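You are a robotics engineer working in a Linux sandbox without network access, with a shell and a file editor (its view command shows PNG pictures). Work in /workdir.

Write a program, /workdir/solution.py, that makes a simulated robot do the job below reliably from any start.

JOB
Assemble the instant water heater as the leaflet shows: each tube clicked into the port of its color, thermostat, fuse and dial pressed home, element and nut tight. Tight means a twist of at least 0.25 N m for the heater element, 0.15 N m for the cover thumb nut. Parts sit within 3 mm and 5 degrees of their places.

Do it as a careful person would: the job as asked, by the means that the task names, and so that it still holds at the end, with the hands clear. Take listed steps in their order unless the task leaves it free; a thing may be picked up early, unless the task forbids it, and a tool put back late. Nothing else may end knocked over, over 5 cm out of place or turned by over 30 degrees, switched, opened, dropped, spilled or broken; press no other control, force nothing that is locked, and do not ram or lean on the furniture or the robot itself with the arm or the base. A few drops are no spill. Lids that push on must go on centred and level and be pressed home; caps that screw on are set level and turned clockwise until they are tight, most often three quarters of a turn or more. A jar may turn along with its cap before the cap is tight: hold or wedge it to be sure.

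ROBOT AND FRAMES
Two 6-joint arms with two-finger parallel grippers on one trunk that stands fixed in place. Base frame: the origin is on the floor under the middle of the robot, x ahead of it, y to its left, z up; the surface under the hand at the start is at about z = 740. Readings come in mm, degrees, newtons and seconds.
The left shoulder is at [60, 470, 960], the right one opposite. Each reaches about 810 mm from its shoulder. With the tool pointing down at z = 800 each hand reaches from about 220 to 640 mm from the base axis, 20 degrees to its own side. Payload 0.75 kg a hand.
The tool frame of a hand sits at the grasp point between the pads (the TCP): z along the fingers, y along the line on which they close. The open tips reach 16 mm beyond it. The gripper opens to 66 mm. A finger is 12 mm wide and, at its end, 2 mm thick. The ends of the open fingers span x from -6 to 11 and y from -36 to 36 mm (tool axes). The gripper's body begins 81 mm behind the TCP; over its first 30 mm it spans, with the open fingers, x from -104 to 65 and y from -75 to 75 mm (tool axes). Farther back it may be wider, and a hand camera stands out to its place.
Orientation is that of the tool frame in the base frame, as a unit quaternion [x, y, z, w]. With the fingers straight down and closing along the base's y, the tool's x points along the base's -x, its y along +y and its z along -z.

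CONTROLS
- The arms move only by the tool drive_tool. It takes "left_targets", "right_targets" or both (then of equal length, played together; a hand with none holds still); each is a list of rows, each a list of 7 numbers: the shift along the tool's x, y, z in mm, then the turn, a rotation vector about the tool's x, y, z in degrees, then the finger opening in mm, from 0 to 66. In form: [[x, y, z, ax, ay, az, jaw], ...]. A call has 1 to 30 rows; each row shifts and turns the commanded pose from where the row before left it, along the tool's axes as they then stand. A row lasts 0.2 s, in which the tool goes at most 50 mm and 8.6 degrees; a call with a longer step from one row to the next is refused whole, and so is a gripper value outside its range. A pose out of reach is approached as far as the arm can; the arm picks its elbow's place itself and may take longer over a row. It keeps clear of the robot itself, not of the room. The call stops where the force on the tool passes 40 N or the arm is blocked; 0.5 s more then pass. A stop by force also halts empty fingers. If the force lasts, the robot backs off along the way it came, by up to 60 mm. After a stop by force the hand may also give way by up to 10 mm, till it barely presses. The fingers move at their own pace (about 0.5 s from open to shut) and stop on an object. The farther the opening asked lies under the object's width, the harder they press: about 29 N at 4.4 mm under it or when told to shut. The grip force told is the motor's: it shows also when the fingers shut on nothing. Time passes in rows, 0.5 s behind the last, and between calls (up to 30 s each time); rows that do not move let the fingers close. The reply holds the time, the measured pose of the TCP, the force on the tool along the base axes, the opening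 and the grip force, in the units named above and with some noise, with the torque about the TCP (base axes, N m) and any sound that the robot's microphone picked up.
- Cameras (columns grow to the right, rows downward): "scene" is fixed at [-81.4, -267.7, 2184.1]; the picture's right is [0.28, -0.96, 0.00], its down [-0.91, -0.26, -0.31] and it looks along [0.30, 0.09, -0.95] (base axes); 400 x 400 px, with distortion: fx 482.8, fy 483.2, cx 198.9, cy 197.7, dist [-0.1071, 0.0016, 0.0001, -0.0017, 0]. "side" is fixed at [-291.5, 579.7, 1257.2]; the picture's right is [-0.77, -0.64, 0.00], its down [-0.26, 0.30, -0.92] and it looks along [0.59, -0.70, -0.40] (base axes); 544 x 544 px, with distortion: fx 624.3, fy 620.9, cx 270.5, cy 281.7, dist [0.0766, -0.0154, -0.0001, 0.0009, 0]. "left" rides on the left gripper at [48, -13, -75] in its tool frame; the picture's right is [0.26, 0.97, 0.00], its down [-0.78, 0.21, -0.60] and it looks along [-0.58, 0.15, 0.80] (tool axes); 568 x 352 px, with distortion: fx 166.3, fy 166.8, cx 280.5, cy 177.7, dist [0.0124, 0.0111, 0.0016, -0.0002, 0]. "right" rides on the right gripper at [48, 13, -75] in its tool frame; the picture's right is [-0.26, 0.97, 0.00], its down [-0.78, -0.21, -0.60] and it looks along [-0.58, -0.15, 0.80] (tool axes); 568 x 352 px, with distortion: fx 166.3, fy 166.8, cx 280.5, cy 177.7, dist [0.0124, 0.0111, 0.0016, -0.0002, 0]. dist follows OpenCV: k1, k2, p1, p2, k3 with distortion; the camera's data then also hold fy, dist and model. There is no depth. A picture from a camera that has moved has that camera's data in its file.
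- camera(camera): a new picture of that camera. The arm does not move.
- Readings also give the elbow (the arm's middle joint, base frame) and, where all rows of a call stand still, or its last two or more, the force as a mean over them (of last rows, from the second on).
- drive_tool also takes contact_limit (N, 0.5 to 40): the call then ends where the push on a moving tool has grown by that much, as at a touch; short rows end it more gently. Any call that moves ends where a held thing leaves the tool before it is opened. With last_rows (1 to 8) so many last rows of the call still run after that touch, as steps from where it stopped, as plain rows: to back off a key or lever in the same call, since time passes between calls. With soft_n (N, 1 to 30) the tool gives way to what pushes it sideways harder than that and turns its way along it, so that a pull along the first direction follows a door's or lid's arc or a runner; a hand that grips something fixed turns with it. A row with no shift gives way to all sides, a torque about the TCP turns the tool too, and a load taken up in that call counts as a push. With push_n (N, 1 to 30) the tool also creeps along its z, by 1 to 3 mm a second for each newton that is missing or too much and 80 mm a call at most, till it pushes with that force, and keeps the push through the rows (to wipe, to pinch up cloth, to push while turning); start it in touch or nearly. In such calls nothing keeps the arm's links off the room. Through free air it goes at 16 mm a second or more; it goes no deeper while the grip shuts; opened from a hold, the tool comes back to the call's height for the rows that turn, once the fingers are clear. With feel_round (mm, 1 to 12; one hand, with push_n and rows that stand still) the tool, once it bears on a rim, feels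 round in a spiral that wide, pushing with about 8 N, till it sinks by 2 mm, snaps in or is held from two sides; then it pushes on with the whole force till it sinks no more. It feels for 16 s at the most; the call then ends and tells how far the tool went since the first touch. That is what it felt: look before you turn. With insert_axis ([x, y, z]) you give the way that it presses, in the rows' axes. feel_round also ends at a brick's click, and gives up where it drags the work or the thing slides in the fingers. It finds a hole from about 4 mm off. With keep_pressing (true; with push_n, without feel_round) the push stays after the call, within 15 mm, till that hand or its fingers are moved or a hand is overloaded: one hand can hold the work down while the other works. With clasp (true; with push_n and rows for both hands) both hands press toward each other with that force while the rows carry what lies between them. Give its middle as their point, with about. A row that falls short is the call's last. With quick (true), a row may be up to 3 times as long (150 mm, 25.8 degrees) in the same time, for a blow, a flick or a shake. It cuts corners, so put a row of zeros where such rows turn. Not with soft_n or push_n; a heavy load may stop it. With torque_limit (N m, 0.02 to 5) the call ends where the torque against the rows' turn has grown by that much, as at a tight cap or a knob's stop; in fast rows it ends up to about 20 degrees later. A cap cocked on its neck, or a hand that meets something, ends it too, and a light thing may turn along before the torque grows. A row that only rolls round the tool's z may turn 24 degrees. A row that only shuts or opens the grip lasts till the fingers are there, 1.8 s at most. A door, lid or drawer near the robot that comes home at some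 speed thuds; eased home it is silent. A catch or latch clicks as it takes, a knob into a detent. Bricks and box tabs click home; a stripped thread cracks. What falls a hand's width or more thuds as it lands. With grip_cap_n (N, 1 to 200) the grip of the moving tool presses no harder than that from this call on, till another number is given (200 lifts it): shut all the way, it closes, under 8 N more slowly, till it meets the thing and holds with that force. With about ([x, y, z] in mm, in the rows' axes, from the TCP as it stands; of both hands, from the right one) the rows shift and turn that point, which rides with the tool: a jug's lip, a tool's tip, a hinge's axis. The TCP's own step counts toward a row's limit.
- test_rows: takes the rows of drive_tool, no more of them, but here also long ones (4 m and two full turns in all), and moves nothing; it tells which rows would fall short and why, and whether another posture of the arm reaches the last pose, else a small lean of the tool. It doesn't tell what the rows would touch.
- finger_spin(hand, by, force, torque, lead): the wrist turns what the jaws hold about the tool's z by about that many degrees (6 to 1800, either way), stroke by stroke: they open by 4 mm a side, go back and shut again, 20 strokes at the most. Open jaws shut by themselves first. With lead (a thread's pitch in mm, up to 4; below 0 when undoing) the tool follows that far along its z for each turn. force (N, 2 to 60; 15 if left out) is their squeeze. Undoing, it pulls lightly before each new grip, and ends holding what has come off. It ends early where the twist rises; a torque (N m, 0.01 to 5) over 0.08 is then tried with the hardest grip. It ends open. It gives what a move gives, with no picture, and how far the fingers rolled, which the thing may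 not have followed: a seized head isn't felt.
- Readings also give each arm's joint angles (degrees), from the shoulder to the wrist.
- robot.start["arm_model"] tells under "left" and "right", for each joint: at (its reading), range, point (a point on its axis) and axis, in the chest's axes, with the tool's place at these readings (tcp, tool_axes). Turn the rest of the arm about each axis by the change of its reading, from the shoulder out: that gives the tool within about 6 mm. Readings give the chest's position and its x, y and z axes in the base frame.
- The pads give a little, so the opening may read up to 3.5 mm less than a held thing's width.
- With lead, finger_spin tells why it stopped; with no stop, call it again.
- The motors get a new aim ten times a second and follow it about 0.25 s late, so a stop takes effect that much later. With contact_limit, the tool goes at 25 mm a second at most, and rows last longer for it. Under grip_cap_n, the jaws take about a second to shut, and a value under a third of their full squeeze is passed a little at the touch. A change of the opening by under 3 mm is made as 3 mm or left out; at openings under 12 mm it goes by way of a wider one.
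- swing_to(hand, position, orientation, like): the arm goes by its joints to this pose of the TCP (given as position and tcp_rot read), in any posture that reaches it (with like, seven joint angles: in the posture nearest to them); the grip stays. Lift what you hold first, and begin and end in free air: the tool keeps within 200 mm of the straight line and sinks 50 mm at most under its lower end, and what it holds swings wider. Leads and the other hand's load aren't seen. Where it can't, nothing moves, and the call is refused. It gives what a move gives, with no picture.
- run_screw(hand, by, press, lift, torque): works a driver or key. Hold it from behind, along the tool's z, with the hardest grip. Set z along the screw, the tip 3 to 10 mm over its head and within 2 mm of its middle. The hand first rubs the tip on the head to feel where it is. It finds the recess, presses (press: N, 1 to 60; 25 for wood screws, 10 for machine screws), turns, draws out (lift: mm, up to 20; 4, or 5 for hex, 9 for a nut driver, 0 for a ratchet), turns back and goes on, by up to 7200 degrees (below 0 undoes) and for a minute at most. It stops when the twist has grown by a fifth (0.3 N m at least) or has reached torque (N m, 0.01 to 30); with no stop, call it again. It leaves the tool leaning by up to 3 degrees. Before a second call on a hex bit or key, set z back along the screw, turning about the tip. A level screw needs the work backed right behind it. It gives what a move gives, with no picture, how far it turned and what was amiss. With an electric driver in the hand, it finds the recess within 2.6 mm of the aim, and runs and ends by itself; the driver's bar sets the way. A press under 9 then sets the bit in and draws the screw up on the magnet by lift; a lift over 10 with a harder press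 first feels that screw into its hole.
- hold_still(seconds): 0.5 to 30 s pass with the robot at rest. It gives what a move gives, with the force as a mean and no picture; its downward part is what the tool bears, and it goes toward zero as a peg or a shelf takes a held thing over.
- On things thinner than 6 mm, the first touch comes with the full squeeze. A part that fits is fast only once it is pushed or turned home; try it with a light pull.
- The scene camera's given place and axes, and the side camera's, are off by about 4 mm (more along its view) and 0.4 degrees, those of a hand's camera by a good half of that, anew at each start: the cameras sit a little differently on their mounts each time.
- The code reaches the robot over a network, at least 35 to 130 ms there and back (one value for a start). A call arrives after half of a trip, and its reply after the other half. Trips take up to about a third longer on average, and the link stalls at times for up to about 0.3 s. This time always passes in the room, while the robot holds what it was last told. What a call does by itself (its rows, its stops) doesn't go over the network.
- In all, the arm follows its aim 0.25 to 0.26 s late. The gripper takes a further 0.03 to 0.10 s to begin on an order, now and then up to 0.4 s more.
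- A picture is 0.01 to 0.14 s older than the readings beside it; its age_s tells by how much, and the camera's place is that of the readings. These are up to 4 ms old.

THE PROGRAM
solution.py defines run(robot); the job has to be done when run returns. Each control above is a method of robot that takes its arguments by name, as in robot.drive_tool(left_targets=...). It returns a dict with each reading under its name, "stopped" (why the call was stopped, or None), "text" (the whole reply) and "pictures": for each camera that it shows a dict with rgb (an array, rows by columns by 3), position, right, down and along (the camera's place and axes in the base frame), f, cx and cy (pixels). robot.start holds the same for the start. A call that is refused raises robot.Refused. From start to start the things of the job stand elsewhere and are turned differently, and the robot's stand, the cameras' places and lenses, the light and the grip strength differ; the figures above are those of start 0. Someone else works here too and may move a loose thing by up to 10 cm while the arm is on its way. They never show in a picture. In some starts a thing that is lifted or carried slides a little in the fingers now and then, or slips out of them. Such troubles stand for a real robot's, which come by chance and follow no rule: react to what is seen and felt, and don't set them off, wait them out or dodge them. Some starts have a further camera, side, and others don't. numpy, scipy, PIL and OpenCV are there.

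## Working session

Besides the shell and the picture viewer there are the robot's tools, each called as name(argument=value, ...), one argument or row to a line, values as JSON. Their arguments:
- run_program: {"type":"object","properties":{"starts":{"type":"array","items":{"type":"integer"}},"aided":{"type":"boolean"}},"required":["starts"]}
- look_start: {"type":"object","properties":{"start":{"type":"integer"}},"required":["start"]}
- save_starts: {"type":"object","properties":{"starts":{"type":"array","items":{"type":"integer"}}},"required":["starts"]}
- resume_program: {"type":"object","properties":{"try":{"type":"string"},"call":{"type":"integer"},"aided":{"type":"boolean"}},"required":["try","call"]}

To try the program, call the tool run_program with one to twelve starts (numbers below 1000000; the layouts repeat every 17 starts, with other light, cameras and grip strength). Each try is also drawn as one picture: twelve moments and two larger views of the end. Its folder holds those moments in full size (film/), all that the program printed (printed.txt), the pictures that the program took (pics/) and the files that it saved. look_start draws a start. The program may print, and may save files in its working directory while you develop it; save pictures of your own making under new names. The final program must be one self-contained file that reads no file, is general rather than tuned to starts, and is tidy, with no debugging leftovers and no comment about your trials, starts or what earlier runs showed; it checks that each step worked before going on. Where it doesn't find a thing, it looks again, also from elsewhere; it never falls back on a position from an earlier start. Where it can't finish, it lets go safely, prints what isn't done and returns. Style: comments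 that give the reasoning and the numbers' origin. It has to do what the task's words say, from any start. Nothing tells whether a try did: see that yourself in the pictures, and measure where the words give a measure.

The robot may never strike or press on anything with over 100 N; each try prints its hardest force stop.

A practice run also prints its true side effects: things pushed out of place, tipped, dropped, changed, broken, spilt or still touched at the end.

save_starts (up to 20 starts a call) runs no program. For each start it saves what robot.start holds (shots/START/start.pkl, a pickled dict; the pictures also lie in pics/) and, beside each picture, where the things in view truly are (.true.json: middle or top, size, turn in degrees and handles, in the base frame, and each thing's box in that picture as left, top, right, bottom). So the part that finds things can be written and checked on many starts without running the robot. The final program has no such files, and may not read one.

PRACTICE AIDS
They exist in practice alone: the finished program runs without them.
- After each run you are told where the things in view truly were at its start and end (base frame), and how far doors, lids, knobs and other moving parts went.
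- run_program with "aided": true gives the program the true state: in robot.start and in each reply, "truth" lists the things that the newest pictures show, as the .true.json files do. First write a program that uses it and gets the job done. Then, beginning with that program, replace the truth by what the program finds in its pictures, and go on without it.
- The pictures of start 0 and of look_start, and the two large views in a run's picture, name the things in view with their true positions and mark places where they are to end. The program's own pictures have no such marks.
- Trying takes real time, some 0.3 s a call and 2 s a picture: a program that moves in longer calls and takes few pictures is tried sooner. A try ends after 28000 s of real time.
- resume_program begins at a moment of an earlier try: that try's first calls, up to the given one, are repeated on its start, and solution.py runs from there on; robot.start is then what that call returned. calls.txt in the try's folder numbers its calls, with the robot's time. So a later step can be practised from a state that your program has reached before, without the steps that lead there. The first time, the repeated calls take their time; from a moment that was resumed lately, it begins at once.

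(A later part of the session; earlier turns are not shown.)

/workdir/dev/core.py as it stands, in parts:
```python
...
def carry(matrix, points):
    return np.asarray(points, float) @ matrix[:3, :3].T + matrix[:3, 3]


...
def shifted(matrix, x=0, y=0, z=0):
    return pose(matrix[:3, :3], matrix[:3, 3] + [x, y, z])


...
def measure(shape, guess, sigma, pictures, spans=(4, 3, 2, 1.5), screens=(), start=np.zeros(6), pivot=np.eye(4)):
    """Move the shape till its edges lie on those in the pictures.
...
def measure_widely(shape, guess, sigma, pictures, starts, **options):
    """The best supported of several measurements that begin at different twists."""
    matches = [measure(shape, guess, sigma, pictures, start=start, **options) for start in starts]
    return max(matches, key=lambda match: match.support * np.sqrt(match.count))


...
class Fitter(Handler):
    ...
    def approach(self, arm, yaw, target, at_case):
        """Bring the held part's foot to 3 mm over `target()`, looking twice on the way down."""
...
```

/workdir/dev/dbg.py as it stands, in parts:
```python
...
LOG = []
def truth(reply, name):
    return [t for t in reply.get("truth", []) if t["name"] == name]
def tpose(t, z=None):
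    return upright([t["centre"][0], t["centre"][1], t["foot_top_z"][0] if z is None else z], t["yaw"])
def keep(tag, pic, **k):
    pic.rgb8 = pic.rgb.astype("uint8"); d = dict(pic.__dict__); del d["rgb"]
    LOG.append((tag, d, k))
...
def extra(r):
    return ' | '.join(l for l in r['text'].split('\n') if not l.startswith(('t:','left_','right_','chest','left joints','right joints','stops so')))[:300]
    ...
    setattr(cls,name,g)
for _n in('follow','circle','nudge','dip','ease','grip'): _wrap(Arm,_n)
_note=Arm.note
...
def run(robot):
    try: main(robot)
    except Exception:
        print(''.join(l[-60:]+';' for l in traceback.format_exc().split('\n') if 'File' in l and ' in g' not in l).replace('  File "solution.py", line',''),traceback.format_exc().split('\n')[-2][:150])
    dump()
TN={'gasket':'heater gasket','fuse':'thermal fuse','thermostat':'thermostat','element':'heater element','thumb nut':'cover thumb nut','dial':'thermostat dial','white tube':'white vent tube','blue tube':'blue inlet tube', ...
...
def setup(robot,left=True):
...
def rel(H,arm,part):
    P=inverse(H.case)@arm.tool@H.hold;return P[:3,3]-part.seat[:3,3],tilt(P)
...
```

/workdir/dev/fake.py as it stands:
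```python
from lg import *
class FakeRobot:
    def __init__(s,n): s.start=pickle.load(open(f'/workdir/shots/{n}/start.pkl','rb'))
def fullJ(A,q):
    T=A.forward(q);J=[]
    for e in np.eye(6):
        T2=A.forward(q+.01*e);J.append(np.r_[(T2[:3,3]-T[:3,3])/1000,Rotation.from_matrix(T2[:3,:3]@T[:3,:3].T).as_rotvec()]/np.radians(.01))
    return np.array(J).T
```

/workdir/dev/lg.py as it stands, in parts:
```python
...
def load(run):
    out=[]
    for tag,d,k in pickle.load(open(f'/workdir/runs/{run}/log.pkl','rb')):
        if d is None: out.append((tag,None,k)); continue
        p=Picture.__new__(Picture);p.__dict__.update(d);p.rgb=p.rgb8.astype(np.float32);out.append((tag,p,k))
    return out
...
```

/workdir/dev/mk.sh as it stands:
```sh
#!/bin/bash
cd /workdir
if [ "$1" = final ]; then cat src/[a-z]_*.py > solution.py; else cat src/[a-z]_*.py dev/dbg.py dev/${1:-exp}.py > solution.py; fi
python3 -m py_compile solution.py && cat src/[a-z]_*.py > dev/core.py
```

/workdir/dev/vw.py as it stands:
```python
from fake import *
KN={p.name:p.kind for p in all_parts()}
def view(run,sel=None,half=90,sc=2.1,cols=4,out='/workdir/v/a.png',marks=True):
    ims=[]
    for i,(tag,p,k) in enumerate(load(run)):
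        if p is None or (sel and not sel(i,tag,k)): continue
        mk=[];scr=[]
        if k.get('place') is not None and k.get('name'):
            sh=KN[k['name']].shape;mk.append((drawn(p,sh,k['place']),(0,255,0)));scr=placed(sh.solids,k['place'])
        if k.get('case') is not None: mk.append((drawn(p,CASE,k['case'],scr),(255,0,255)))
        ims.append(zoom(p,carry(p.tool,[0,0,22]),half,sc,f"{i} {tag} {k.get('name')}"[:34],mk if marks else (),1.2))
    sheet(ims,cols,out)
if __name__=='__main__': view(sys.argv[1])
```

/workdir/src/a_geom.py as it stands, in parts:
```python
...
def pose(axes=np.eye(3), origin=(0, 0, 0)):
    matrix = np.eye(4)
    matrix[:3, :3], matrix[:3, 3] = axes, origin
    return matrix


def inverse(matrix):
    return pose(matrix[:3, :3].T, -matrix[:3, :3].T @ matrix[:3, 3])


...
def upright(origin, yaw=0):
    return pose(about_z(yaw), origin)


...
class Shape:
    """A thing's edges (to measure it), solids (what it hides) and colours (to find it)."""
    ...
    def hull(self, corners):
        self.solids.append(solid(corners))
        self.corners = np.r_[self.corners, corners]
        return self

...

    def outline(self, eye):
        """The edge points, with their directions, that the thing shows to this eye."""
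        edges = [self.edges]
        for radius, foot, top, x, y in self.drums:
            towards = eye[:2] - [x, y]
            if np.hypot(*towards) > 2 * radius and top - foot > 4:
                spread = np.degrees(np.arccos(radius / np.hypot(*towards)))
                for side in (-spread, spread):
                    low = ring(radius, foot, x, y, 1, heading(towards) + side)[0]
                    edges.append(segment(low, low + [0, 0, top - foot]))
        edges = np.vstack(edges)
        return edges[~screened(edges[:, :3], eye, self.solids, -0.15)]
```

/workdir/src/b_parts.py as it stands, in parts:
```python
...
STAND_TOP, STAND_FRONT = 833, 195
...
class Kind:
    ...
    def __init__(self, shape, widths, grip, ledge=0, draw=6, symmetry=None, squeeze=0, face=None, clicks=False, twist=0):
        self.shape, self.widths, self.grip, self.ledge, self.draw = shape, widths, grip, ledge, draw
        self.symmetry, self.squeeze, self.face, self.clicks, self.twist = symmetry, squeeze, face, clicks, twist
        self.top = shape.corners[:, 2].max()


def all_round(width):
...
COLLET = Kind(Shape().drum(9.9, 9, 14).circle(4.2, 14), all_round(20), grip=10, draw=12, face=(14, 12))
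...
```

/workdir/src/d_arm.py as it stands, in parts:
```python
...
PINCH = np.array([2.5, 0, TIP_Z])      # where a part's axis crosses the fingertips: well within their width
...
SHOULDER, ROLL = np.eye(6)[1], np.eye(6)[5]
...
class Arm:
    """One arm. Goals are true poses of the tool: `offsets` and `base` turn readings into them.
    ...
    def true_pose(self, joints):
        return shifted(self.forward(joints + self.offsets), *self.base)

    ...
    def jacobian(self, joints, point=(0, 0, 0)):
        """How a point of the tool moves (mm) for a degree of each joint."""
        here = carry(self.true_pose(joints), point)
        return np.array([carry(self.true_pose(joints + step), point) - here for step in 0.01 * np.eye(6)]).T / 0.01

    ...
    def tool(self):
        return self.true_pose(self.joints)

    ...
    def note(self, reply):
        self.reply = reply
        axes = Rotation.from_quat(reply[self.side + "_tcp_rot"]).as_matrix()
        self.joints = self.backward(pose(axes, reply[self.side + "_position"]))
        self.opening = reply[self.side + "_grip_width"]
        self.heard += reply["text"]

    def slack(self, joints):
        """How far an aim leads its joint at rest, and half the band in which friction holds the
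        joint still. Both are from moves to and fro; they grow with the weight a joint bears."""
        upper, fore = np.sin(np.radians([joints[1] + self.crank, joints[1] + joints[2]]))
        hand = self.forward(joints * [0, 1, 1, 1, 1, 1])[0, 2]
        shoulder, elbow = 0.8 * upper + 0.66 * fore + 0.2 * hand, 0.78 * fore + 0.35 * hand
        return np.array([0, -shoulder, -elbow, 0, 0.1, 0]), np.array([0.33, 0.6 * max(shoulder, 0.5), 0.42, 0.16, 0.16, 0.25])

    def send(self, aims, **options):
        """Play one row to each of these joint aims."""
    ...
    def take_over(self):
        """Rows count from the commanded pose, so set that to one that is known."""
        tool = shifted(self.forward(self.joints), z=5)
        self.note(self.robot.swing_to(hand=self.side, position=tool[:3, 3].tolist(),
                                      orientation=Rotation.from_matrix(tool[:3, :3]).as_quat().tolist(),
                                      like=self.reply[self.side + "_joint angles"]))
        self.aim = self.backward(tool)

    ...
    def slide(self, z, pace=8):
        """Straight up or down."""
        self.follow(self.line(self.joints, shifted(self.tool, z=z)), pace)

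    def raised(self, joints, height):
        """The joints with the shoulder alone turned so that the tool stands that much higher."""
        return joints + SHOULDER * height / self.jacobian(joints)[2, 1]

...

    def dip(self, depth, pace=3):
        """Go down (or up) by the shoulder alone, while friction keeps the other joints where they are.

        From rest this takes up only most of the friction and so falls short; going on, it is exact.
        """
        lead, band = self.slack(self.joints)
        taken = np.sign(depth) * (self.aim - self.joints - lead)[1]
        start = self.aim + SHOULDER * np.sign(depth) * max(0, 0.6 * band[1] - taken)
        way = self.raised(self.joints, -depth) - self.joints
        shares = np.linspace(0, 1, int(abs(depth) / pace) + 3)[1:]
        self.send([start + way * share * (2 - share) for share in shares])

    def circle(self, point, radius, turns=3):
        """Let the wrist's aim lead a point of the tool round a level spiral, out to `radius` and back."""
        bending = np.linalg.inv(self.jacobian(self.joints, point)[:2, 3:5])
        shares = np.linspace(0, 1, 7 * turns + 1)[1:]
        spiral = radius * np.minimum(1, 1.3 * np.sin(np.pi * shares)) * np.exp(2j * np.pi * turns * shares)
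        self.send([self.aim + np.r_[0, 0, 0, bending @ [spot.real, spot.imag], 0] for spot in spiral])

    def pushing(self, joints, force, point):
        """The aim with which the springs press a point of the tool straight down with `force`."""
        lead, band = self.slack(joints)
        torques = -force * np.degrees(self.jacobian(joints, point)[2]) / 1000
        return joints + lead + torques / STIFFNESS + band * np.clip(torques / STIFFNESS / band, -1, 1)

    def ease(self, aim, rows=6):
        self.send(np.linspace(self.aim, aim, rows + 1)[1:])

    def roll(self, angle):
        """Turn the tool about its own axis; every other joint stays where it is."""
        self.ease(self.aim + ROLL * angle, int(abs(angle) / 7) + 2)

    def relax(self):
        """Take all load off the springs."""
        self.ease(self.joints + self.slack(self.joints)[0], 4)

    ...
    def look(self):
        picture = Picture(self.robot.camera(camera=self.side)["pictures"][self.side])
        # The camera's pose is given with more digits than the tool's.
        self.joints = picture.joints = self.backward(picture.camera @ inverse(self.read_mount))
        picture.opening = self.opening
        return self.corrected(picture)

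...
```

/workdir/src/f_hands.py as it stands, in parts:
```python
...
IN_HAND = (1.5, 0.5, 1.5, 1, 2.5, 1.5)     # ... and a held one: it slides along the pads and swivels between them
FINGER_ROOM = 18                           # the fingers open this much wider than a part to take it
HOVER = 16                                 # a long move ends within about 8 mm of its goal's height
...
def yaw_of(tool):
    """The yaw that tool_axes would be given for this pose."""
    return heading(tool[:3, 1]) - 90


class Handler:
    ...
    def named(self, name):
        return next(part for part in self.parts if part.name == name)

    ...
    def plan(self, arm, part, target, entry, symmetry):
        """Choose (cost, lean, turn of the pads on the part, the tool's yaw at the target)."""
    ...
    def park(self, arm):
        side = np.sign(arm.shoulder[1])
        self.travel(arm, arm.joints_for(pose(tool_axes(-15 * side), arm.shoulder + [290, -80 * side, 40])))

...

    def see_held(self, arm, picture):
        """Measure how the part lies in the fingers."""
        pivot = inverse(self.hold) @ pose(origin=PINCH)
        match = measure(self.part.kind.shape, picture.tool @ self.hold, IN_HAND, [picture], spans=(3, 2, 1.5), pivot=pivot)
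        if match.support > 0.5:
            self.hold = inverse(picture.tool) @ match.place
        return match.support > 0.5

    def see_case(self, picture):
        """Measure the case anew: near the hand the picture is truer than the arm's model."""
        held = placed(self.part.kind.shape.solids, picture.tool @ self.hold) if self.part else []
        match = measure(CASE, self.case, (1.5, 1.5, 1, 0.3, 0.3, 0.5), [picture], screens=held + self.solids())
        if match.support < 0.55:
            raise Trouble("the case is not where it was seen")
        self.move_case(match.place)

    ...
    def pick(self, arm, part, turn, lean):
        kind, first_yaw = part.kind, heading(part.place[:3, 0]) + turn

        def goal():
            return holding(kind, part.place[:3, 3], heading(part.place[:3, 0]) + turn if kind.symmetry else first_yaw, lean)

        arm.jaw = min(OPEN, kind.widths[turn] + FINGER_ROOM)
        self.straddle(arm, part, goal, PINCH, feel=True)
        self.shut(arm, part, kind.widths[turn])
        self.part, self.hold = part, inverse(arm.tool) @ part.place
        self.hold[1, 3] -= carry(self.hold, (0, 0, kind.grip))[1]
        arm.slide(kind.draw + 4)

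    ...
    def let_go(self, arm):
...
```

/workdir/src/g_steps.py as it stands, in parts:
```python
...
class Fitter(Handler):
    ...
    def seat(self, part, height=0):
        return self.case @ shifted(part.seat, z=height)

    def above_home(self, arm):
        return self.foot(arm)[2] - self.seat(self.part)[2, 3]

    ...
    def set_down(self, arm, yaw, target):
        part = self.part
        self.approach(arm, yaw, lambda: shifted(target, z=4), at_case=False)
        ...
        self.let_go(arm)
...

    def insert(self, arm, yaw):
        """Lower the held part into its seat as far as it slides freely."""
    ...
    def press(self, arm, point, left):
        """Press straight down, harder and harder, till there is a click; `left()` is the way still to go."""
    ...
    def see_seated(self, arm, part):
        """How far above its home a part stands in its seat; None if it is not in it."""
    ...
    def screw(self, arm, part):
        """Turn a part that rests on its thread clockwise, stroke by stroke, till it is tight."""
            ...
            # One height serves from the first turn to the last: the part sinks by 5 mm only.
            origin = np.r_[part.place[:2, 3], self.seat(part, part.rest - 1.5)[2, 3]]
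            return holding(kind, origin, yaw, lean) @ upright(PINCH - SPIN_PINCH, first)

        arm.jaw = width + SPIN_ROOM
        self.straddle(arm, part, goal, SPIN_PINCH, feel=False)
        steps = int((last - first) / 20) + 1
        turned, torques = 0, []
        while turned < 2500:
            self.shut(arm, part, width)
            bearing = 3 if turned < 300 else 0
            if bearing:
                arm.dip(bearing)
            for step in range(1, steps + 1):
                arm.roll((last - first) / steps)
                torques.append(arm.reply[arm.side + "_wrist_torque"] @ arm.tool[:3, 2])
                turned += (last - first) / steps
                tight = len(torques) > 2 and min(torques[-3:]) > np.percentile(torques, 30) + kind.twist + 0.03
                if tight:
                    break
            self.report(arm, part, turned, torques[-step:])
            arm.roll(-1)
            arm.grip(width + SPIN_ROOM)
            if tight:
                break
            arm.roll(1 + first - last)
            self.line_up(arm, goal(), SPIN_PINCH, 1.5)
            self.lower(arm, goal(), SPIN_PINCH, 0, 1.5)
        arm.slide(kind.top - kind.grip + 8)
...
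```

```bash
cd /workdir; python3 - <<'E'
def sub(f,a,b):
    s=open(f).read();assert a in s,(f,a);open(f,'w').write(s.replace(a,b))
sub('src/g_steps.py','torques.append(arm.reply','torques.append(-arm.reply')
sub('src/g_steps.py','''tight = len(torques) > 2 and min(torques[-3:]) > np.percentile(torques, 30) + kind.twist + 0.03
                if tight:
                    break
''','''tight = len(torques) > 4 and min(torques[-5:]) > np.percentile(torques, 25) + kind.twist + 0.03
''')
sub('src/g_steps.py','turned < 2500','turned < 2200')
sub('src/g_steps.py','''arm.reply[arm.side + "_wrist_torque"] @ arm.tool[:3, 2]''','''arm.tool[:3, 2] @ arm.reply[arm.side + "_wrist_torque"]''')
sub('src/a_geom.py','''    def outline(self''','''    def stretched(self, *factors):
        copy = Shape().hull(self.corners * factors)
        copy.edges = self.edges * np.tile(factors, 2)
        return copy

    def outline(self''')
sub('src/b_parts.py','''        self.top = shape.corners[:, 2].max()
''','''        self.top = shape.corners[:, 2].max()
        self.held_shape = shape.stretched(1.03, 0.9, 1) if squeeze else shape
''')
s=open('src/f_hands.py').read()
a=s.index('    def see_held');b=s.index('    def see_case')
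s=s[:a]+'''    def see_held(self, arm, picture):
        """Measure how the part lies in the fingers: first as it was, then as if it had slid."""
        pivot = inverse(self.hold) @ pose(origin=PINCH)
        shape, guess = self.part.kind.held_shape, picture.tool @ self.hold
        match = measure(shape, guess, IN_HAND, [picture], spans=(3, 2, 1.5), pivot=pivot)
        if match.support < 0.7:
            starts = [np.zeros(6)] + [sign * step for step in np.diag([4, 0, 5, 0, 7, 5])[[0, 2, 4, 5]] for sign in (1, -1)]
            match = measure_widely(shape, guess, SLID, [picture], starts, spans=(6, 4, 3, 2, 1.5), pivot=pivot)
        if match.support > 0.5:
            self.hold = inverse(picture.tool) @ match.place
        return match.support > 0.5

'''+s[b:]
s=s.replace('''FINGER_ROOM =''','''SLID = (4, 0.7, 4, 1.5, 7, 6)
FINGER_ROOM =''')
s=s.replace('''        self.part, self.hold = part, inverse(arm.tool) @ part.place
''','''        if kind.squeeze:
            part.place = upright(part.place[:3, 3], yaw_of(arm.tool))
        self.part, self.hold = part, inverse(arm.tool) @ part.place
''')
open('src/f_hands.py','w').write(s)
E
cat > dev/exp.py <<'E'
def refind(H,arm,part):
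    ts=truth(H.robot.camera(camera=arm.side),TN.get(part.name,'port collet'))+truth(H.robot.camera(camera='scene'),TN.get(part.name,'port collet'))
    ts=[t for t in ts if all(np.linalg.norm(t['centre'][:2]-p.place[:2,3])>12 for p in H.parts if p is not part and p.kind is COLLET)] if part.kind is COLLET else ts
    t=min(ts,key=lambda t:np.linalg.norm(t['centre']-part.place[:3,3]))
    print('   now',t['centre'],t['foot_top_z'],t['yaw'],'was',part.place[:3,3].round())
    if abs(t['foot_top_z'][1]-t['foot_top_z'][0]-part.kind.top)>4: return False
    part.place=H.W@tpose(t)@upright((6*(part.name=='cover'),0,0));return True
def tried(H,arm,part,f):
    for k in range(3):
        try: return f()
        except Trouble as e:
            print('  RETRY',part.name,str(e)[:70],round(arm.reply['t']),[l.split(' in ')[-1] for l in traceback.format_exc().split('\n') if 'File' in l and ' in g' not in l][2:])
            keep('trouble',arm.look(),name=part.name,place=part.place,case=H.case)
            arm.jaw=min(66,arm.opening+11) if arm.opening>3 else 50
            H.part=None;arm.take_over();arm.slide(30)
            if not refind(H,arm,part): return
def pick(H,arm,part,target,entry):
    c,lean,turn,yaw=H.plan(arm,part,target,entry,part.kind.symmetry)
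    H.pick(arm,part,turn,lean);return lean,yaw
def stage(H,part,target):
    def f():
        lean,yaw=pick(H,H.left,part,target,10);H.set_down(H.left,yaw,target);return True
    ok=tried(H,H.left,part,f);H.park(H.left);return ok
def fit(H,arm,part):
    if arm is H.left: H.park(H.right)
    lean,yaw=pick(H,arm,part,H.seat(part),part.entry+HOVER)
    H.insert(arm,yaw);out=[rel(H,arm,part)[0].round(1)]
    if part.kind.face: out+=[H.press(arm,H.hold[:3,3],lambda:H.above_home(arm)),arm.reply[arm.side+'_force'][2],round(H.above_home(arm),1)]
    H.let_go(arm);z=H.see_seated(arm,part);out.append(z and round(z,1))
    if arm is H.left: H.park(arm)
    if part.kind.twist:
        H.screw(H.right,part);z=H.see_seated(H.right,part);out.append(z and round(z,1))
    print(part.name[:16],arm.side[0],lean,*out)
def main(robot):
    H=setup(robot,True);L,R=H.left,H.right
    cover=H.named('cover')
    stage(H,cover,upright((110,-20,STAND_TOP),-90))
    parts=H.parts[:]
    far=lambda P:-np.hypot(*(P[:3,3]-R.shoulder)[:2])
    parts[4:7]=sorted(parts[4:7],key=lambda p:far(H.seat(p)));parts[10:]=sorted(parts[10:],key=lambda p:far(H.seat(p)))
    for p,P in zip(parts[4:7],sorted([p.place for p in parts[4:7]],key=far)): p.place=P
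    for part in parts:
        c,arm=min([(H.plan(a,part,H.seat(part),part.entry+HOVER,part.kind.symmetry)[0],a) for a in(L,R)],key=lambda x:x[0])
        if c>14 and part.name in('gasket','thermostat','fuse'):
            H.park(R);arm=R
            if not stage(H,part,cover.place@upright((-52,0,35))): continue
        tried(H,arm,part,lambda:fit(H,arm,part))
    H.park(R)
E
dev/mk.sh
```

```text
(no output)
```

run_program(
  starts=[3,0],
  aided=true,
)

```text
start 3: the program ran to its end; ended at 1383 s after 847 calls; force stops 0; side effects: none; picture: runs/021_start3/film.png
truly, at the start (base frame, mm): instant heater case middle [459.0, -69.0, 839.0], turned -121.0 degrees; heater gasket middle [321.0, 271.0, 748.0], turned -93.0 degrees; port collet middle [404.0, -272.0, 751.0], turned -90.0 degrees; port collet middle [404.0, -342.0, 751.0], turned -90.0 degrees; port collet middle [404.0, -412.0, 751.0], turned -90.0 degrees; wiring cover middle [506.0, 190.0, 768.0], turned -93.0 degrees; heater element middle [318.0, 131.0, 790.0], turned -93.0 degrees; thermostat middle [322.0, 201.0, 766.0], turned -93.0 degrees; thermal fuse middle [396.0, 267.0, 752.0], turned -93.0 degrees; cover thumb nut middle [324.0, -292.0, 750.0], turned -90.0 degrees; thermostat dial middle [324.0, -392.0, 751.0], turned -90.0 degrees; blue inlet tube middle [504.0, -271.0, 794.0], turned -90.0 degrees; white vent tube middle [504.0, -341.0, 794.0], turned -90.0 degrees; red outlet tube middle [504.0, -411.0, 794.0], turned -90.0 degrees; tube tray middle [424.0, -342.0, 757.0], turned -90.0 degrees; heater tray middle [422.0, 195.0, 778.0], turned -93.0 degrees
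truly, at the end (base frame, mm): instant heater case middle [456.0, -50.0, 839.0], turned -128.0 degrees; heater gasket middle [469.0, -1.0, 883.0], turned 82.0 degrees; port collet middle [514.0, -51.0, 889.0], turned -26.0 degrees; port collet middle [517.0, -118.0, 750.0], turned -107.0 degrees; port collet middle [684.0, -281.0, 750.0], turned -54.0 degrees; wiring cover middle [460.0, -51.0, 922.0], turned -127.0 degrees; heater element middle [470.0, -1.0, 861.0], turned -99.0 degrees; thermostat middle [433.0, -111.0, 901.0], turned -127.0 degrees; thermal fuse middle [391.0, -89.0, 887.0], turned 71.0 degrees; cover thumb nut middle [484.0, -105.0, 891.0], turned -131.0 degrees; thermostat dial middle [515.0, -353.0, 759.0], turned -124.0 degrees; blue inlet tube middle [623.0, -204.0, 746.0], turned 55.0 degrees; white vent tube middle [663.0, -248.0, 746.0], turned 128.0 degrees; red outlet tube middle [456.0, -201.0, 752.0], turned 179.0 degrees; tube tray middle [423.0, -342.0, 757.0], turned -90.0 degrees; heater tray middle [421.0, 194.0, 778.0], turned -93.0 degrees
 -117.  891.]
  RETRY thermostat the thermostat is not where it was seen 824 ['fit', 'pick', 'pick', 'straddle', 'ss', 'see_standing']
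   now [437.0, -115.0, 903.0] [879.0, 928.0] -119.0 was [ 442. -118.  879.]
  RETRY fuse the case is not where it was seen 939 ['fit', 'insert', 'approach', 'see_case']
   now [384.0, -92.0, 887.0] [875.0, 898.0] 79.0 was [109.  36. 868.]
  RETRY collet for the blue port the case is not where it was seen 980 ['fit', 'insert', 'approach', 'see_case']
   now [526.0, -46.0, 898.0] [891.0, 905.0] -45.0 was [ 408. -274.  744.]
  RETRY collet for the blue port the collet for the blue port is not where it was seen 1006 ['fit', 'pick', 'pick', 'straddle', 'ss', 'see_standing']
   now [526.0, -46.0, 898.0] [891.0, 905.0] -45.0 was [531. -50. 879.]
  RETRY collet for the blue port the collet for the blue port is not where it was seen 1032 ['fit', 'pick', 'pick', 'straddle', 'ss', 'see_standing']
   now [526.0, -46.0, 898.0] [891.0, 905.0] -45.0 was [531. -50. 879.]
  RETRY collet for the white port the case is not where it was seen 1073 ['fit', 'insert', 'approach', 'see_case']
   ! 1077 heard: thud
   now [517.0, -118.0, 750.0] [737.0, 762.0] -107.0 was [ 407. -345.  744.]
  RETRY collet for the red port the case is not where it was seen 1113 ['fit', 'insert', 'approach', 'see_case']
   ! 1117 heard: thud
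   now [543.0, -191.0, 750.0] [737.0, 762.0] 48.0 was [ 406. -416.  743.]
  RETRY cover the cover does not go into its seat 1186 ['fit', 'insert']
   now [455.0, -54.0, 923.0] [879.0, 966.0] -126.0 was [108. -15. 833.]
  RETRY thumb nut the case is not where it was seen 1223 ['fit', 'insert', 'approach', 'see_case']
   now [458.0, -91.0, 931.0] [920.0, 942.0] -42.0 was [ 327. -294.  744.]
  RETRY dial the case is not where it was seen 1265 ['fit', 'insert', 'approach', 'see_case']
   now [537.0, -219.0, 771.0] [750.0, 791.0] 63.0 was [ 327. -394.  744.]
  RETRY blue tube the case is not where it was seen 1298 ['fit', 'insert', 'approach', 'see_case']
   ! 1302 heard: thud
   now [608.0, -226.0, 746.0] [734.0, 758.0] -134.0 was [ 508. -276.  744.]
  RETRY white tube the case is not where it was seen 1338 ['fit', 'insert', 'approach', 'see_case']
   ! 1342 heard: thud
   now [663.0, -248.0, 746.0] [734.0, 758.0] 128.0 was [ 507. -346.  744.]
  RETRY red tube the case is not where it was seen 1373 ['fit', 'insert', 'approach', 'see_case']
   ! 1377 heard: thud
   now [456.0, -201.0, 752.0] [734.0, 770.0] 179.0 was [ 506. -417.  744.]

start 0: the program ran to its end; ended at 1867 s after 1130 calls; force stops 1, the hardest at 40 N; side effects: none; picture: runs/021_start0/film.png
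truly, at the start (base frame, mm): instant heater case middle [368.0, -94.0, 839.0], turned 16.0 degrees; heater gasket middle [275.0, 240.0, 748.0], turned -79.0 degrees; port collet middle [355.0, -264.0, 751.0], turned -90.0 degrees; port collet middle [355.0, -334.0, 751.0], turned -90.0 degrees; port collet middle [355.0, -404.0, 751.0], turned -90.0 degrees; wiring cover middle [475.0, 209.0, 768.0], turned -79.0 degrees; heater element middle [308.0, 103.0, 790.0], turned -79.0 degrees; thermostat middle [294.0, 172.0, 766.0], turned -79.0 degrees; thermal fuse middle [348.0, 254.0, 752.0], turned -79.0 degrees; cover thumb nut middle [275.0, -284.0, 750.0], turned -90.0 degrees; thermostat dial middle [275.0, -384.0, 751.0], turned -90.0 degrees; blue inlet tube middle [455.0, -264.0, 794.0], turned -90.0 degrees; white vent tube middle [455.0, -334.0, 794.0], turned -90.0 degrees; red outlet tube middle [455.0, -404.0, 794.0], turned -90.0 degrees; tube tray middle [375.0, -334.0, 757.0], turned -90.0 degrees; heater tray middle [392.0, 192.0, 778.0], turned -79.0 degrees
truly, at the end (base frame, mm): instant heater case middle [368.0, -95.0, 839.0], turned 15.0 degrees; heater gasket middle [326.0, -126.0, 883.0], turned -44.0 degrees; port collet middle [408.0, -34.0, 892.0], turned -59.0 degrees; port collet middle [355.0, -49.0, 892.0], turned -136.0 degrees; port collet middle [325.0, -40.0, 889.0], turned -47.0 degrees; wiring cover middle [373.0, -113.0, 903.0], turned 15.0 degrees; heater element middle [328.0, -127.0, 861.0], turned -101.0 degrees; thermostat middle [419.0, -86.0, 902.0], turned -163.0 degrees; thermal fuse middle [429.0, -122.0, 887.0], turned 105.0 degrees; cover thumb nut middle [379.0, -112.0, 934.0], turned -48.0 degrees;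 thermostat dial middle [419.0, -86.0, 922.0], turned -44.0 degrees; blue inlet tube middle [385.0, 205.0, 750.0], turned -87.0 degrees; white vent tube middle [355.0, -48.0, 929.0], turned -57.0 degrees; red outlet tube middle [408.0, -34.0, 929.0], turned -56.0 degrees; tube tray middle [375.0, -334.0, 757.0], turned -90.0 degrees; heater tray middle [391.0, 191.0, 778.0], turned -79.0 degrees
gasket r 0 [-0.4  0.4 -0.4] 0.5
element r 15 [-2.4 -2.   5.9] 5.0 0.8
thermostat r 0 [-0.  -0.8 -0.1] True 22.6 -1.4 -0.8
fuse r 0 [ 1.4 -2.  -2.3] True 18.6 -7.0 -0.4
   ! 881 stopped in row 6 (right hand): the force on the tool passed its limit at 40 N (the readings are from after the stop); the commanded pose is now the measured one
  RETRY collet for the red port stopped in row 6 (right hand): the force on the tool passed its limit  881 ['fit', 'press', 'ease', 'send']
   now [407.0, -34.0, 892.0] [885.0, 899.0] -61.0 was [ 356. -257.  744.]
  RETRY collet for the red port the fingers shut to 23 mm on the collet for the red port 906 ['fit', 'pick', 'pick', 'shut']
   now [407.0, -34.0, 892.0] [885.0, 899.0] -61.0 was [404. -27. 880.]
  RETRY collet for the red port the collet for the red port is not where it was seen 927 ['fit', 'pick', 'pick', 'straddle', 'ss', 'see_standing']
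   now [407.0, -34.0, 892.0] [885.0, 899.0] -61.0 was [404. -26. 880.]
collet for the w r 0 [ 0.2 -0.6  1.8] False 29.7 -2.1 0.5
collet for the b r 3 [5.6 5.8 2.6] False 37.2 1.8 None
cover r 0 [ 0.8 -1.   0.1] -0.2
  RETRY thumb nut the thumb nut does not get tight 1528 ['fit', 'screw']
   now [379.0, -112.0, 934.0] [928.0, 940.0] -48.0 was [ 376. -106.  934.]
  RETRY thumb nut the fingers shut to 28 mm on the thumb nut 1564 ['fit', 'pick', 'pick', 'shut']
   now [379.0, -112.0, 934.0] [928.0, 940.0] -48.0 was [ 370. -107.  915.]
  RETRY thumb nut the fingers shut to 28 mm on the thumb nut 1594 ['fit', 'pick', 'pick', 'shut']
   now [379.0, -112.0, 934.0] [928.0, 940.0] -49.0 was [ 371. -107.  915.]
dial r 0 [-0.5 -0.4  3.2] True 15.2 0.2 0.3
red tube r 6 [-1.6 -2.   1.1] True 21.5 -9.4 0.9
white tube r 0 [-1.3 -0.7  1.9] True 12.2 0.7 1.4
   ! 1856 heard: thud, thud
blue tube r 0 [4.5 3.4 3.1] False 20.1 -18.9 -1.6
```

```bash
cd /workdir/dev; head -c 1500 ../runs/021_start3/printed.txt | cut -c1-170; python3 - <<'E'
from vw import *
for run in('021_start3','021_start0'):
  for i,(tag,p,k) in enumerate(load(run)):
    if tag=='stroke' and (run[-1]=='3' or k['name']!='element' or k['turned']>900): print(k['name'][:3],round(k['t']),round(k['turned']),k['torques'],round(k['z'],1),k['truth'])
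E
```

```text
gasket l 15 [ 1.2  0.5 -1.9] 0.6
   ! 619 stopped in row 4 (right hand): the held thing left the tool; the commanded pose is now the measured one
  RETRY element stopped in row 4 (right hand): the held thing left the tool; the comma 619 ['fit', 'screw', 'roll', 'ease', 'send']
   now [471.0, 0.0, 861.0] [818.0, 904.0] -95.0 was [470. -22. 823.]
   ! 641 stopped in row 10 (right hand): the held thing left the tool; the commanded pose is now the measured one
  RETRY element stopped in row 10 (right hand): the held thing left the tool; the comm 641 ['fit', 'pick', 'pick', 'slide', 'follow', 'send']
   now [470.0, -1.0, 861.0] [818.0, 904.0] -97.0 was [476.  -4. 818.]
   ! 660 stopped in row 10 (right hand): the held thing left the tool; the commanded pose is now the measured one
  RETRY element stopped in row 10 (right hand): the held thing left the tool; the comm 660 ['fit', 'pick', 'pick', 'slide', 'follow', 'send']
   now [470.0, -1.0, 861.0] [818.0, 904.0] -99.0 was [475.  -5. 818.]
  RETRY thermostat the case is not where it was seen 792 ['fit', 'insert', 'approach', 'see_case']
   now [436.0, -115.0, 903.0] [879.0, 928.0] -119.0 was [109.  37. 868.]
  RETRY thermostat the thermostat is not where it was seen 814 ['fit', 'pick', 'pick', 'straddle', 'ss', 'see_standing']
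   now [437.0, -115.0, 903.0] [879.0, 928.0] -119.0 was [ 441. -117.  891.]
  RETRY thermostat the thermostat is not where it was seen 824 ['fit', 'pick', 'pick', 'straddle', 'ss', 'see_standing']
   now [437
ele 317 60 [19 22 19 20] 899.9 (865.0, -163.0)
ele 332 120 [16 21 22 23] 894.6 (865.0, 141.0)
ele 352 180 [14 17 24 22] 893.4 (865.0, 82.0)
ele 375 240 [18 20 18 17] 899.9 (864.0, 19.0)
ele 392 300 [19 21 21 26] 895.1 (864.0, -38.0)
ele 405 360 [ 9 16 20  7] 901.0 (864.0, -93.0)
ele 421 420 [20 16 20 22] 893.6 (864.0, -149.0)
ele 435 480 [16 23 22 21] 895.5 (864.0, 152.0)
ele 450 540 [18 18 23 23] 895.0 (863.0, 91.0)
ele 463 600 [18 21 21 19] 896.8 (863.0, 35.0)
ele 476 660 [16 20 15 19] 897.7 (863.0, -20.0)
ele 490 720 [10 18 20 27] 893.7 (863.0, -75.0)
ele 510 780 [19 20 15 11] 898.4 (862.0, -132.0)
ele 523 840 [17 17 26 26] 893.7 (862.0, 168.0)
ele 536 900 [17 20 23 22] 896.1 (862.0, 109.0)
ele 551 960 [20 17 25 22] 894.0 (862.0, 52.0)
ele 568 1020 [16 22 20 19] 894.5 (861.0, -2.0)
ele 585 1080 [13 27 26 23] 891.6 (861.0, -58.0)
ele 602 1140 [24 18 40 50] 893.3 (861.0, -101.0)
ele 494 984 [16 18 18 24 20 13 14] 895.9 (861.0, 10.0)
ele 513 1107 [17 13 13 15 18 21 61] 895.7 (861.0, -100.0)
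ele 531 1230 [48 50 56 52 56 59 60] 895.0 (861.0, -101.0)
thu 1232 200 [14 12 13 13 15  8 11  9 15 14 12] 935.6 (939.0, 118.0)
thu 1265 400 [10  7  7  9 11 10 11  6 10 15 11] 935.8 (939.0, -85.0)
thu 1292 600 [ 8 12 12 14 13 13 13 11 18 18 12] 933.8 (938.0, 75.0)
thu 1317 800 [11 11  9 13 14 13 14 16 18 12 14] 936.5 (938.0, -124.0)
thu 1347 1000 [ 9 13 10 10 16 15 13 11 11 11 13] 934.1 (937.0, 36.0)
thu 1374 1200 [13 14 13 16 12 11 15 16 16 15 13] 934.4 (937.0, -161.0)
thu 1404 1400 [ 9 13 14 18 10 16 11 17 13 12 13] 934.7 (936.0, 0.0)
thu 1430 1600 [14 11 11  8 12 17 13 15 12 12 12] 934.2 (936.0, 164.0)
thu 1458 1800 [10 13 12  6 10 14 13 15 16 14 16] 934.9 (935.0, -35.0)
thu 1483 2000 [ 8 15 17 13 11  9 16 16 15 16 12] 934.0 (934.0, 127.0)
thu 1512 2200 [11 11 12 10 13 13 20 12 21 34 34] 935.2 (934.0, -48.0)
```

```bash
cd /workdir/dev; python3 - <<'E'
from vw import *
for i,(tag,p,k) in enumerate(load('021_start3')):
    if p is None and tag!='stroke' and 584<k['t']<620: print('%.0f'%k['t'],tag,k['q'].round(1),(k['aim']-k['q']).round(1),carry(k['tool'],PINCH).round(1),'%.0f'%k['open'],k['F'].round(0))
L=load('021_start0')
idx=[i for i,(t,p,k) in enumerate(L) if p is not None and k.get('name') in('collet for the blue port','fuse') and t!='standing']
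print(idx)
view('021_start0',lambda i,t,k:i in idx,half=70,sc=2.4,cols=4)
for i in range(idx[-3]-1,idx[-1]):
    tag,p,k=L[i]
    if p is None: print('%.0f'%k['t'],tag,k['q'].round(1),(k['aim']-k['q']).round(1),carry(k['tool'],PINCH).round(1),'%.0f'%k['open'],k['F'].round(0))
    else: print(tag,(inverse(k['case'])@k['place'])[:3,3])
E
```

```text
585 ease [46.5 52.7 35.1  5.  84.3  2.5] [-0.5 -0.9 -0.8  0.4 -0.4  0.8] [465.3 -24.1 891.6] 43 [3. 6. 6.]
586 ease [46.5 52.6 35.3  5.1 84.2  2.4] [-0.5 -0.7 -1.   0.3 -0.2 -0.2] [465.2 -24.  891.7] 43 [-6. -5.  2.]
588 grip [46.3 52.7 35.3  5.2 83.8  2.4] [-0.3 -0.8 -1.   0.2  0.2 -0.1] [467.4 -23.9 891.7] 54 [-2. -2.  1.]
590 ease [ 46.3  52.8  34.8   5.3  84.3 -56.3] [-0.3 -1.  -0.5  0.1 -0.3 -0.4] [469.2 -24.8 892.4] 54 [-14. -15.  -3.]
592 dip [ 46.2  52.5  35.2   5.5  83.8 -56.7] [-0.2 -2.1 -0.9 -0.1  0.2 -0. ] [470.  -24.3 893.9] 54 [11. 12. -1.]
593 dip [ 46.2  52.5  34.4   5.5  84.5 -56.6] [-0.2 -2.4 -0.1 -0.1 -0.5 -0.1] [470.1 -24.2 898.4] 54 [-2. -0. -5.]
594 dip [ 46.2  53.   34.    5.2  84.8 -56.8] [-0.2 -1.2  0.3  0.1 -0.8  0. ] [470.3 -24.9 894.5] 54 [-5. -4.  1.]
596 grip [ 46.2  52.9  34.3   5.4  84.6 -56.8] [-0.2 -1.1  0.   0.  -0.6  0.1] [470.3 -24.6 894.4] 43 [5. 6. 6.]
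597 ease [ 46.2  52.8  34.5   5.5  84.4 -42.3] [-0.2 -1.  -0.2 -0.1 -0.5  0.6] [469.3 -24.7 894. ] 43 [ 9. 10.  8.]
599 ease [ 46.2  52.6  35.    5.5  84.1 -27.5] [-0.2 -0.8 -0.7 -0.1 -0.1  0.8] [468.1 -24.6 893.3] 43 [10. 10.  8.]
600 ease [ 46.3  52.7  34.9   5.4  84.4 -12.8] [-0.3 -0.9 -0.7 -0.  -0.4  1.1] [466.6 -24.6 892.8] 43 [-17. -16.  -0.]
602 ease [46.4 52.7 35.   5.2 83.6  2. ] [-0.4 -0.9 -0.7  0.1  0.4  1.3] [467.7 -21.7 893.3] 44 [-6. -6. -0.]
603 ease [46.4 52.9 34.5  5.2 83.9  2.3] [-0.4 -1.1 -0.3  0.2  0.1 -0. ] [467.7 -21.8 893.3] 43 [-14. -13.   0.]
604 grip [46.4 52.9 34.4  5.3 84.4  2.3] [-0.4 -1.1 -0.1  0.1 -0.4  0. ] [466.9 -22.6 893.8] 54 [-13. -14.  -4.]
607 ease [ 46.3  52.9  35.4   5.1  83.6 -56.5] [-0.3 -1.1 -1.2  0.3  0.4 -0.2] [469.9 -25.  888.2] 54 [10. 12.  2.]
609 dip [ 46.3  52.3  34.6   5.3  84.1 -56.8] [-0.3 -2.2 -0.3  0.1 -0.1  0.1] [470.4 -23.2 899.1] 54 [ 8.  8. -2.]
610 dip [ 46.2  52.1  35.3   5.3  83.6 -56.8] [-0.2 -0.4 -1.1  0.1  0.4  0.1] [470.8 -24.1 897.5] 54 [4. 5. 3.]
611 dip [ 46.2  52.5  34.9   5.3  83.8 -56.8] [-0.2 -0.6 -0.7  0.1  0.2  0.1] [470.9 -24.  895.2] 54 [-9. -9. -0.]
613 grip [ 46.2  52.7  34.7   5.3  84.1 -56.8] [-0.2 -0.8 -0.5  0.1 -0.1  0.1] [470.5 -24.3 894.5] 43 [2. 2. 5.]
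614 ease [ 46.   52.7  34.8   5.1  85.  -43.2] [-0.  -0.8 -0.5  0.3 -1.1  1.5] [469.5 -29.1 893.6] 43 [ -9. -11.   2.]
616 ease [ 46.   52.8  35.    5.4  85.6 -27.5] [ 0.  -0.9 -0.7 -0.  -1.6  0.8] [466.5 -30.5 891.6] 38 [ 4.  3. 11.]
619 ease [ 46.3  52.6  35.3   5.1  85.8 -11.7] [0. 0. 0. 0. 0. 0.] [463.1 -30.2 890.9] 0 [-12. -12.  -4.]
[406, 411, 449, 453, 462, 580, 583, 602]
1032 follow [60.1 23.8 80.9 -2.4 71.6 -5.7] [-0.1 -1.  -0.6 -0.  -0.1 -0.1] [299.7 -53.2 920.3] 18 [-0. -1. -0.]
held [-54.75  50.81  30.39]
1034 dip [60.1 24.8 81.1 -2.5 71.3 -5.7] [-0.1 -0.4 -0.8  0.1  0.2 -0.2] [299.6 -53.7 911.3] 18 [-3. -4.  2.]
1035 dip [60.1 25.3 81.  -2.6 71.4 -5.6] [-0.1 -0.5 -0.7  0.2  0.1 -0.2] [299.7 -54.4 907.4] 18 [-3. -8. -1.]
held [-57.1   48.82  19.16]
1036 nudge [60.1 25.5 81.  -3.  71.2 -5.5] [-0.1 -0.7 -0.7  0.2  0.  -0.2] [301.5 -54.5 905.9] 18 [-2. -5. -0.]
1038 nudge [60.1 25.7 80.8 -2.8 71.6 -5.6] [-0.1 -0.8 -0.6  0.  -0.5 -0.1] [300.5 -54.9 905.1] 18 [-5. -9. -0.]
1040 nudge [60.1 25.6 80.9 -3.  71.1 -5.6] [-0.2 -0.8 -0.6  0.2 -0.3 -0.1] [301.3 -53.8 905. ] 18 [-4. -7. -1.]
1041 dip [60.1 26.  80.8 -3.  70.8 -5.6] [-0.2 -0.6 -0.6  0.2 -0.  -0.1] [302.1 -52.9 902.1] 18 [-3. -6.  2.]
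1043 dip [60.1 26.1 80.6 -3.  70.8 -5.6] [-0.2  0.4 -0.4  0.2 -0.1 -0.1] [302.4 -52.4 902.1] 18 [ -5. -10.   9.]
1047 circle [60.  26.4 80.3 -2.7 70.5 -5.4] [-0.1  0.1 -0.1 -0.1  0.2 -0.3] [303.3 -49.8 901.9] 18 [-4. -7.  7.]
1049 dip [60.1 26.5 80.1 -2.8 70.7 -5.6] [-0.1  1.1  0.1 -0.1  0.  -0.2] [303.3 -49.7 901.9] 18 [-4. -8. 17.]
1054 circle [60.1 26.7 79.8 -2.9 70.6 -5.6] [-0.2  0.8  0.4  0.   0.1 -0.1] [304.1 -48.1 901.5] 18 [-0. -3. 16.]
1055 dip [60.1 27.  79.9 -2.8 70.4 -5.7] [-0.1  1.6  0.4 -0.   0.4 -0.1] [304.3 -47.9 898.9] 18 [-1. -0. 20.]
1060 circle [60.1 27.8 79.7 -2.8 70.3 -5.5] [-0.1  0.8  0.6 -0.   0.4 -0.2] [304.7 -47.5 893.5] 18 [ 3.  5. 18.]
1062 ease [60.1 27.8 79.6 -2.8 70.4 -5.5] [-0.   0.6  0.5  0.  -0.2 -0. ] [304.7 -47.4 893.5] 18 [-2. -5. 15.]
1064 ease [60.1 27.9 79.6 -2.8 70.3 -5.5] [-0.   1.1  0.9  0.  -0.  -0. ] [304.8 -47.1 893. ] 18 [-0. -1. 19.]
1065 ease [60.1 27.8 79.8 -3.  70.  -5.4] [-0.   1.9  0.9  0.1  0.5 -0.1] [304.8 -47.1 892.7] 18 [-5. -7. 23.]
1067 ease [60.1 27.8 79.8 -3.  70.  -5.4] [0.  2.3 1.5 0.  0.2 0. ] [304.9 -47.1 892.7] 18 [-3. -7. 27.]
1069 ease [60.1 27.8 79.8 -3.  70.  -5.4] [0.  2.9 1.9 0.  0.3 0. ] [304.9 -47.1 892.7] 18 [ 3.  4. 37.]
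1070 ease [60.1 27.8 79.9 -3.  69.9 -5.5] [-0.  -1.1 -0.8 -0.   0.1  0.1] [304.7 -47.  892.6] 18 [2. 3. 2.]
1072 grip [60.2 27.8 79.9 -3.3 69.9 -5.5] [-0.1 -1.1 -0.8  0.3  0.2  0.1] [305.6 -47.2 892.6] 29 [2. 2. 0.]
1074 follow [60.2 27.4 78.7 -3.4 71.6 -5.6] [ 0.  -1.5 -0.8  0.1  0.3  0. ] [306.1 -47.4 901.6] 29 [ 0.  2. -2.]
```

View /workdir/v/a.png

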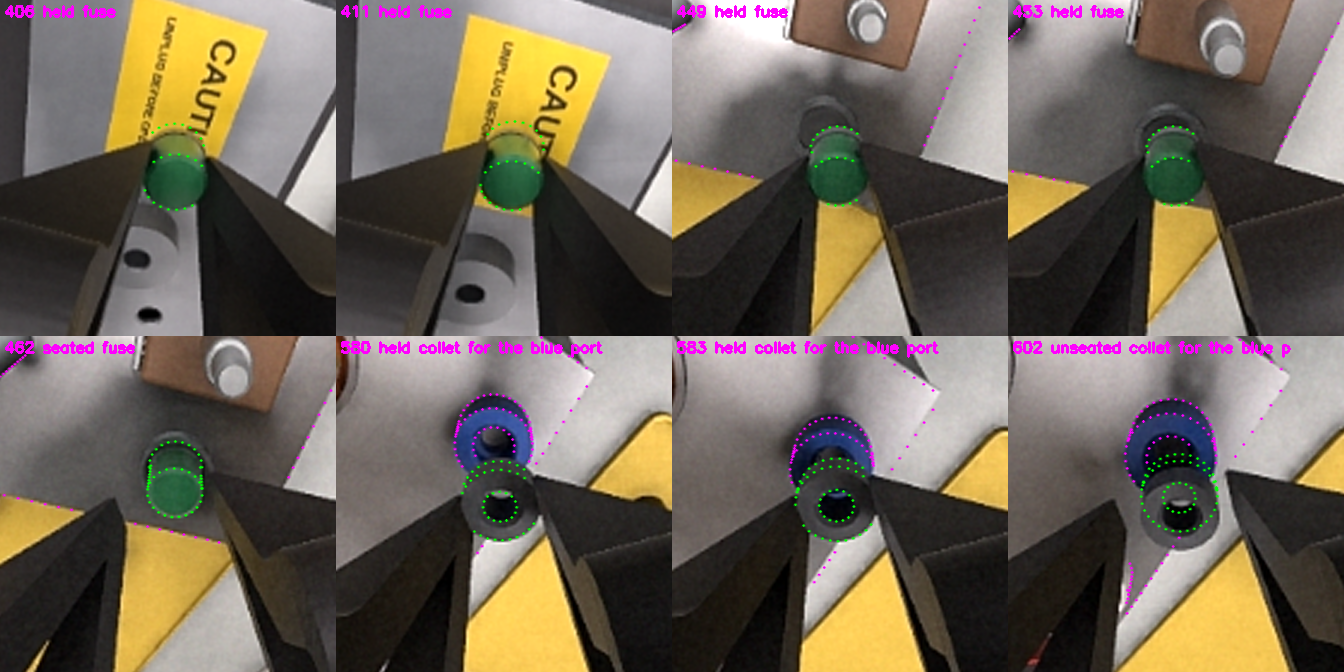

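```bash
cd /workdir; python3 - <<'E'
s=open('src/d_arm.py').read()
a=s.index('    def dip(');b=s.index('    def pushing')
s=s[:a]+'''    def dip(self, depth, point=PINCH, radius=0, turns=0):
        """Go down (or up) by the shoulder alone, while friction keeps the other joints where they are;
        meanwhile the wrist may lead a point of the tool round a level circle.

        From rest this takes up only most of the friction and so falls short; going on, it is exact.
        """
        lead, band = self.slack(self.joints)
        taken = np.sign(depth) * (self.aim - self.joints - lead)[1]
        start = self.aim + SHOULDER * np.sign(depth) * max(0, 0.6 * band[1] - taken)
        way = self.raised(self.joints, -depth) - self.joints
        shares = np.linspace(0, 1, 7 * turns + 1 if turns else int(abs(depth) / 3) + 3)[1:]
        spiral = radius * np.minimum(1, 8 * np.minimum(shares, 1 - shares)) * np.exp(2j * np.pi * turns * shares)
        self.send([start + way * (share if turns else share * (2 - share)) + self.bent(point, [spot.real, spot.imag])
                   for share, spot in zip(shares, spiral)])

    def bent(self, point, shift):
        """The step of the wrist's two joints that moves a point of the tool by a level shift."""
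        return np.r_[0, 0, 0, np.linalg.solve(self.jacobian(self.joints, point)[:2, 3:5], shift), 0]

'''+s[b:]
s=s.replace('''    def roll(self, angle):
        """Turn the tool about its own axis; every other joint stays where it is."""
        self.ease(self.aim + ROLL * angle, int(abs(angle) / 7) + 2)
''','''    def roll(self, angle, **options):
        """Turn the tool about the line through PINCH. Only the wrist takes part."""
        angles = np.linspace(0, angle, int(abs(angle) / 6.5) + 3)[1:]
        strays = [carry(self.true_pose(self.joints + ROLL * turn), PINCH) - carry(self.tool, PINCH) for turn in angles]
        self.send([self.aim + ROLL * turn + self.bent(PINCH, -stray[:2]) for turn, stray in zip(angles, strays)], **options)
''')
open('src/d_arm.py','w').write(s)
s=open('dev/dbg.py').read().replace("('follow','circle','nudge','dip','ease','grip')","('follow','roll','nudge','dip','ease','grip')");open('dev/dbg.py','w').write(s)
E
cat > dev/exp2.py <<'E'
def main(robot):
    H=setup(robot,False);R=H.right;rng=np.random.default_rng(1)
    parts=H.parts[4:7];part=min(parts,key=lambda p:np.hypot(*(p.place[:3,3]-R.shoulder)[:2]))
    plans=[H.plan(R,part,H.seat(p),part.entry+HOVER,None) for p in parts]
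    c,lean,turn,_=max(plans,key=lambda p:p[1]);H.pick(R,part,turn,lean);seats=[p.seat for p in parts]
    for seat,pl in zip(seats,plans):
        part.seat=seat
        for k in range(4):
            off=2.2*np.array([np.cos(k*1.57+.3),np.sin(k*1.57+.3)])
            for method in'HF':
                try:
                    H.approach(R,pl[3],lambda:shifted(H.seat(part,part.entry),*off),True)
                    a=rel(H,R,part)[0];text=''
                    if method=='H':
                        R.dip(H.above_home(R)-part.entry+4,H.hold[:3,3],3,6)
                        b=rel(H,R,part)[0]
                        if b[2]<part.entry-1: R.dip(3)
                    else:
                        R.note(robot.drive_tool(right_targets=[[0]*6+[0]]*2,push_n=8,feel_round=4,insert_axis=(-R.tool[2,:3]).tolist()));text=extra(R.reply)
                    b=rel(H,R,part)[0];F=R.reply['right_force'][2]
                    if method=='F':
                        R.note(robot.drive_tool(right_targets=[[*(R.tool[2,:3]*12).tolist(),0,0,0,0]]*2));R.take_over()
                    else: R.relax();R.slide(14)
                    LOG.append(('trial',None,dict(t=R.reply['t'],method=method,a=a,b=b,F=F,text=text,lean=lean)))
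                except Trouble as e: print(method,e);R.take_over();R.slide(20)
Arm.note=_note
E
dev/mk.sh exp2
```

```text
(no output)
```

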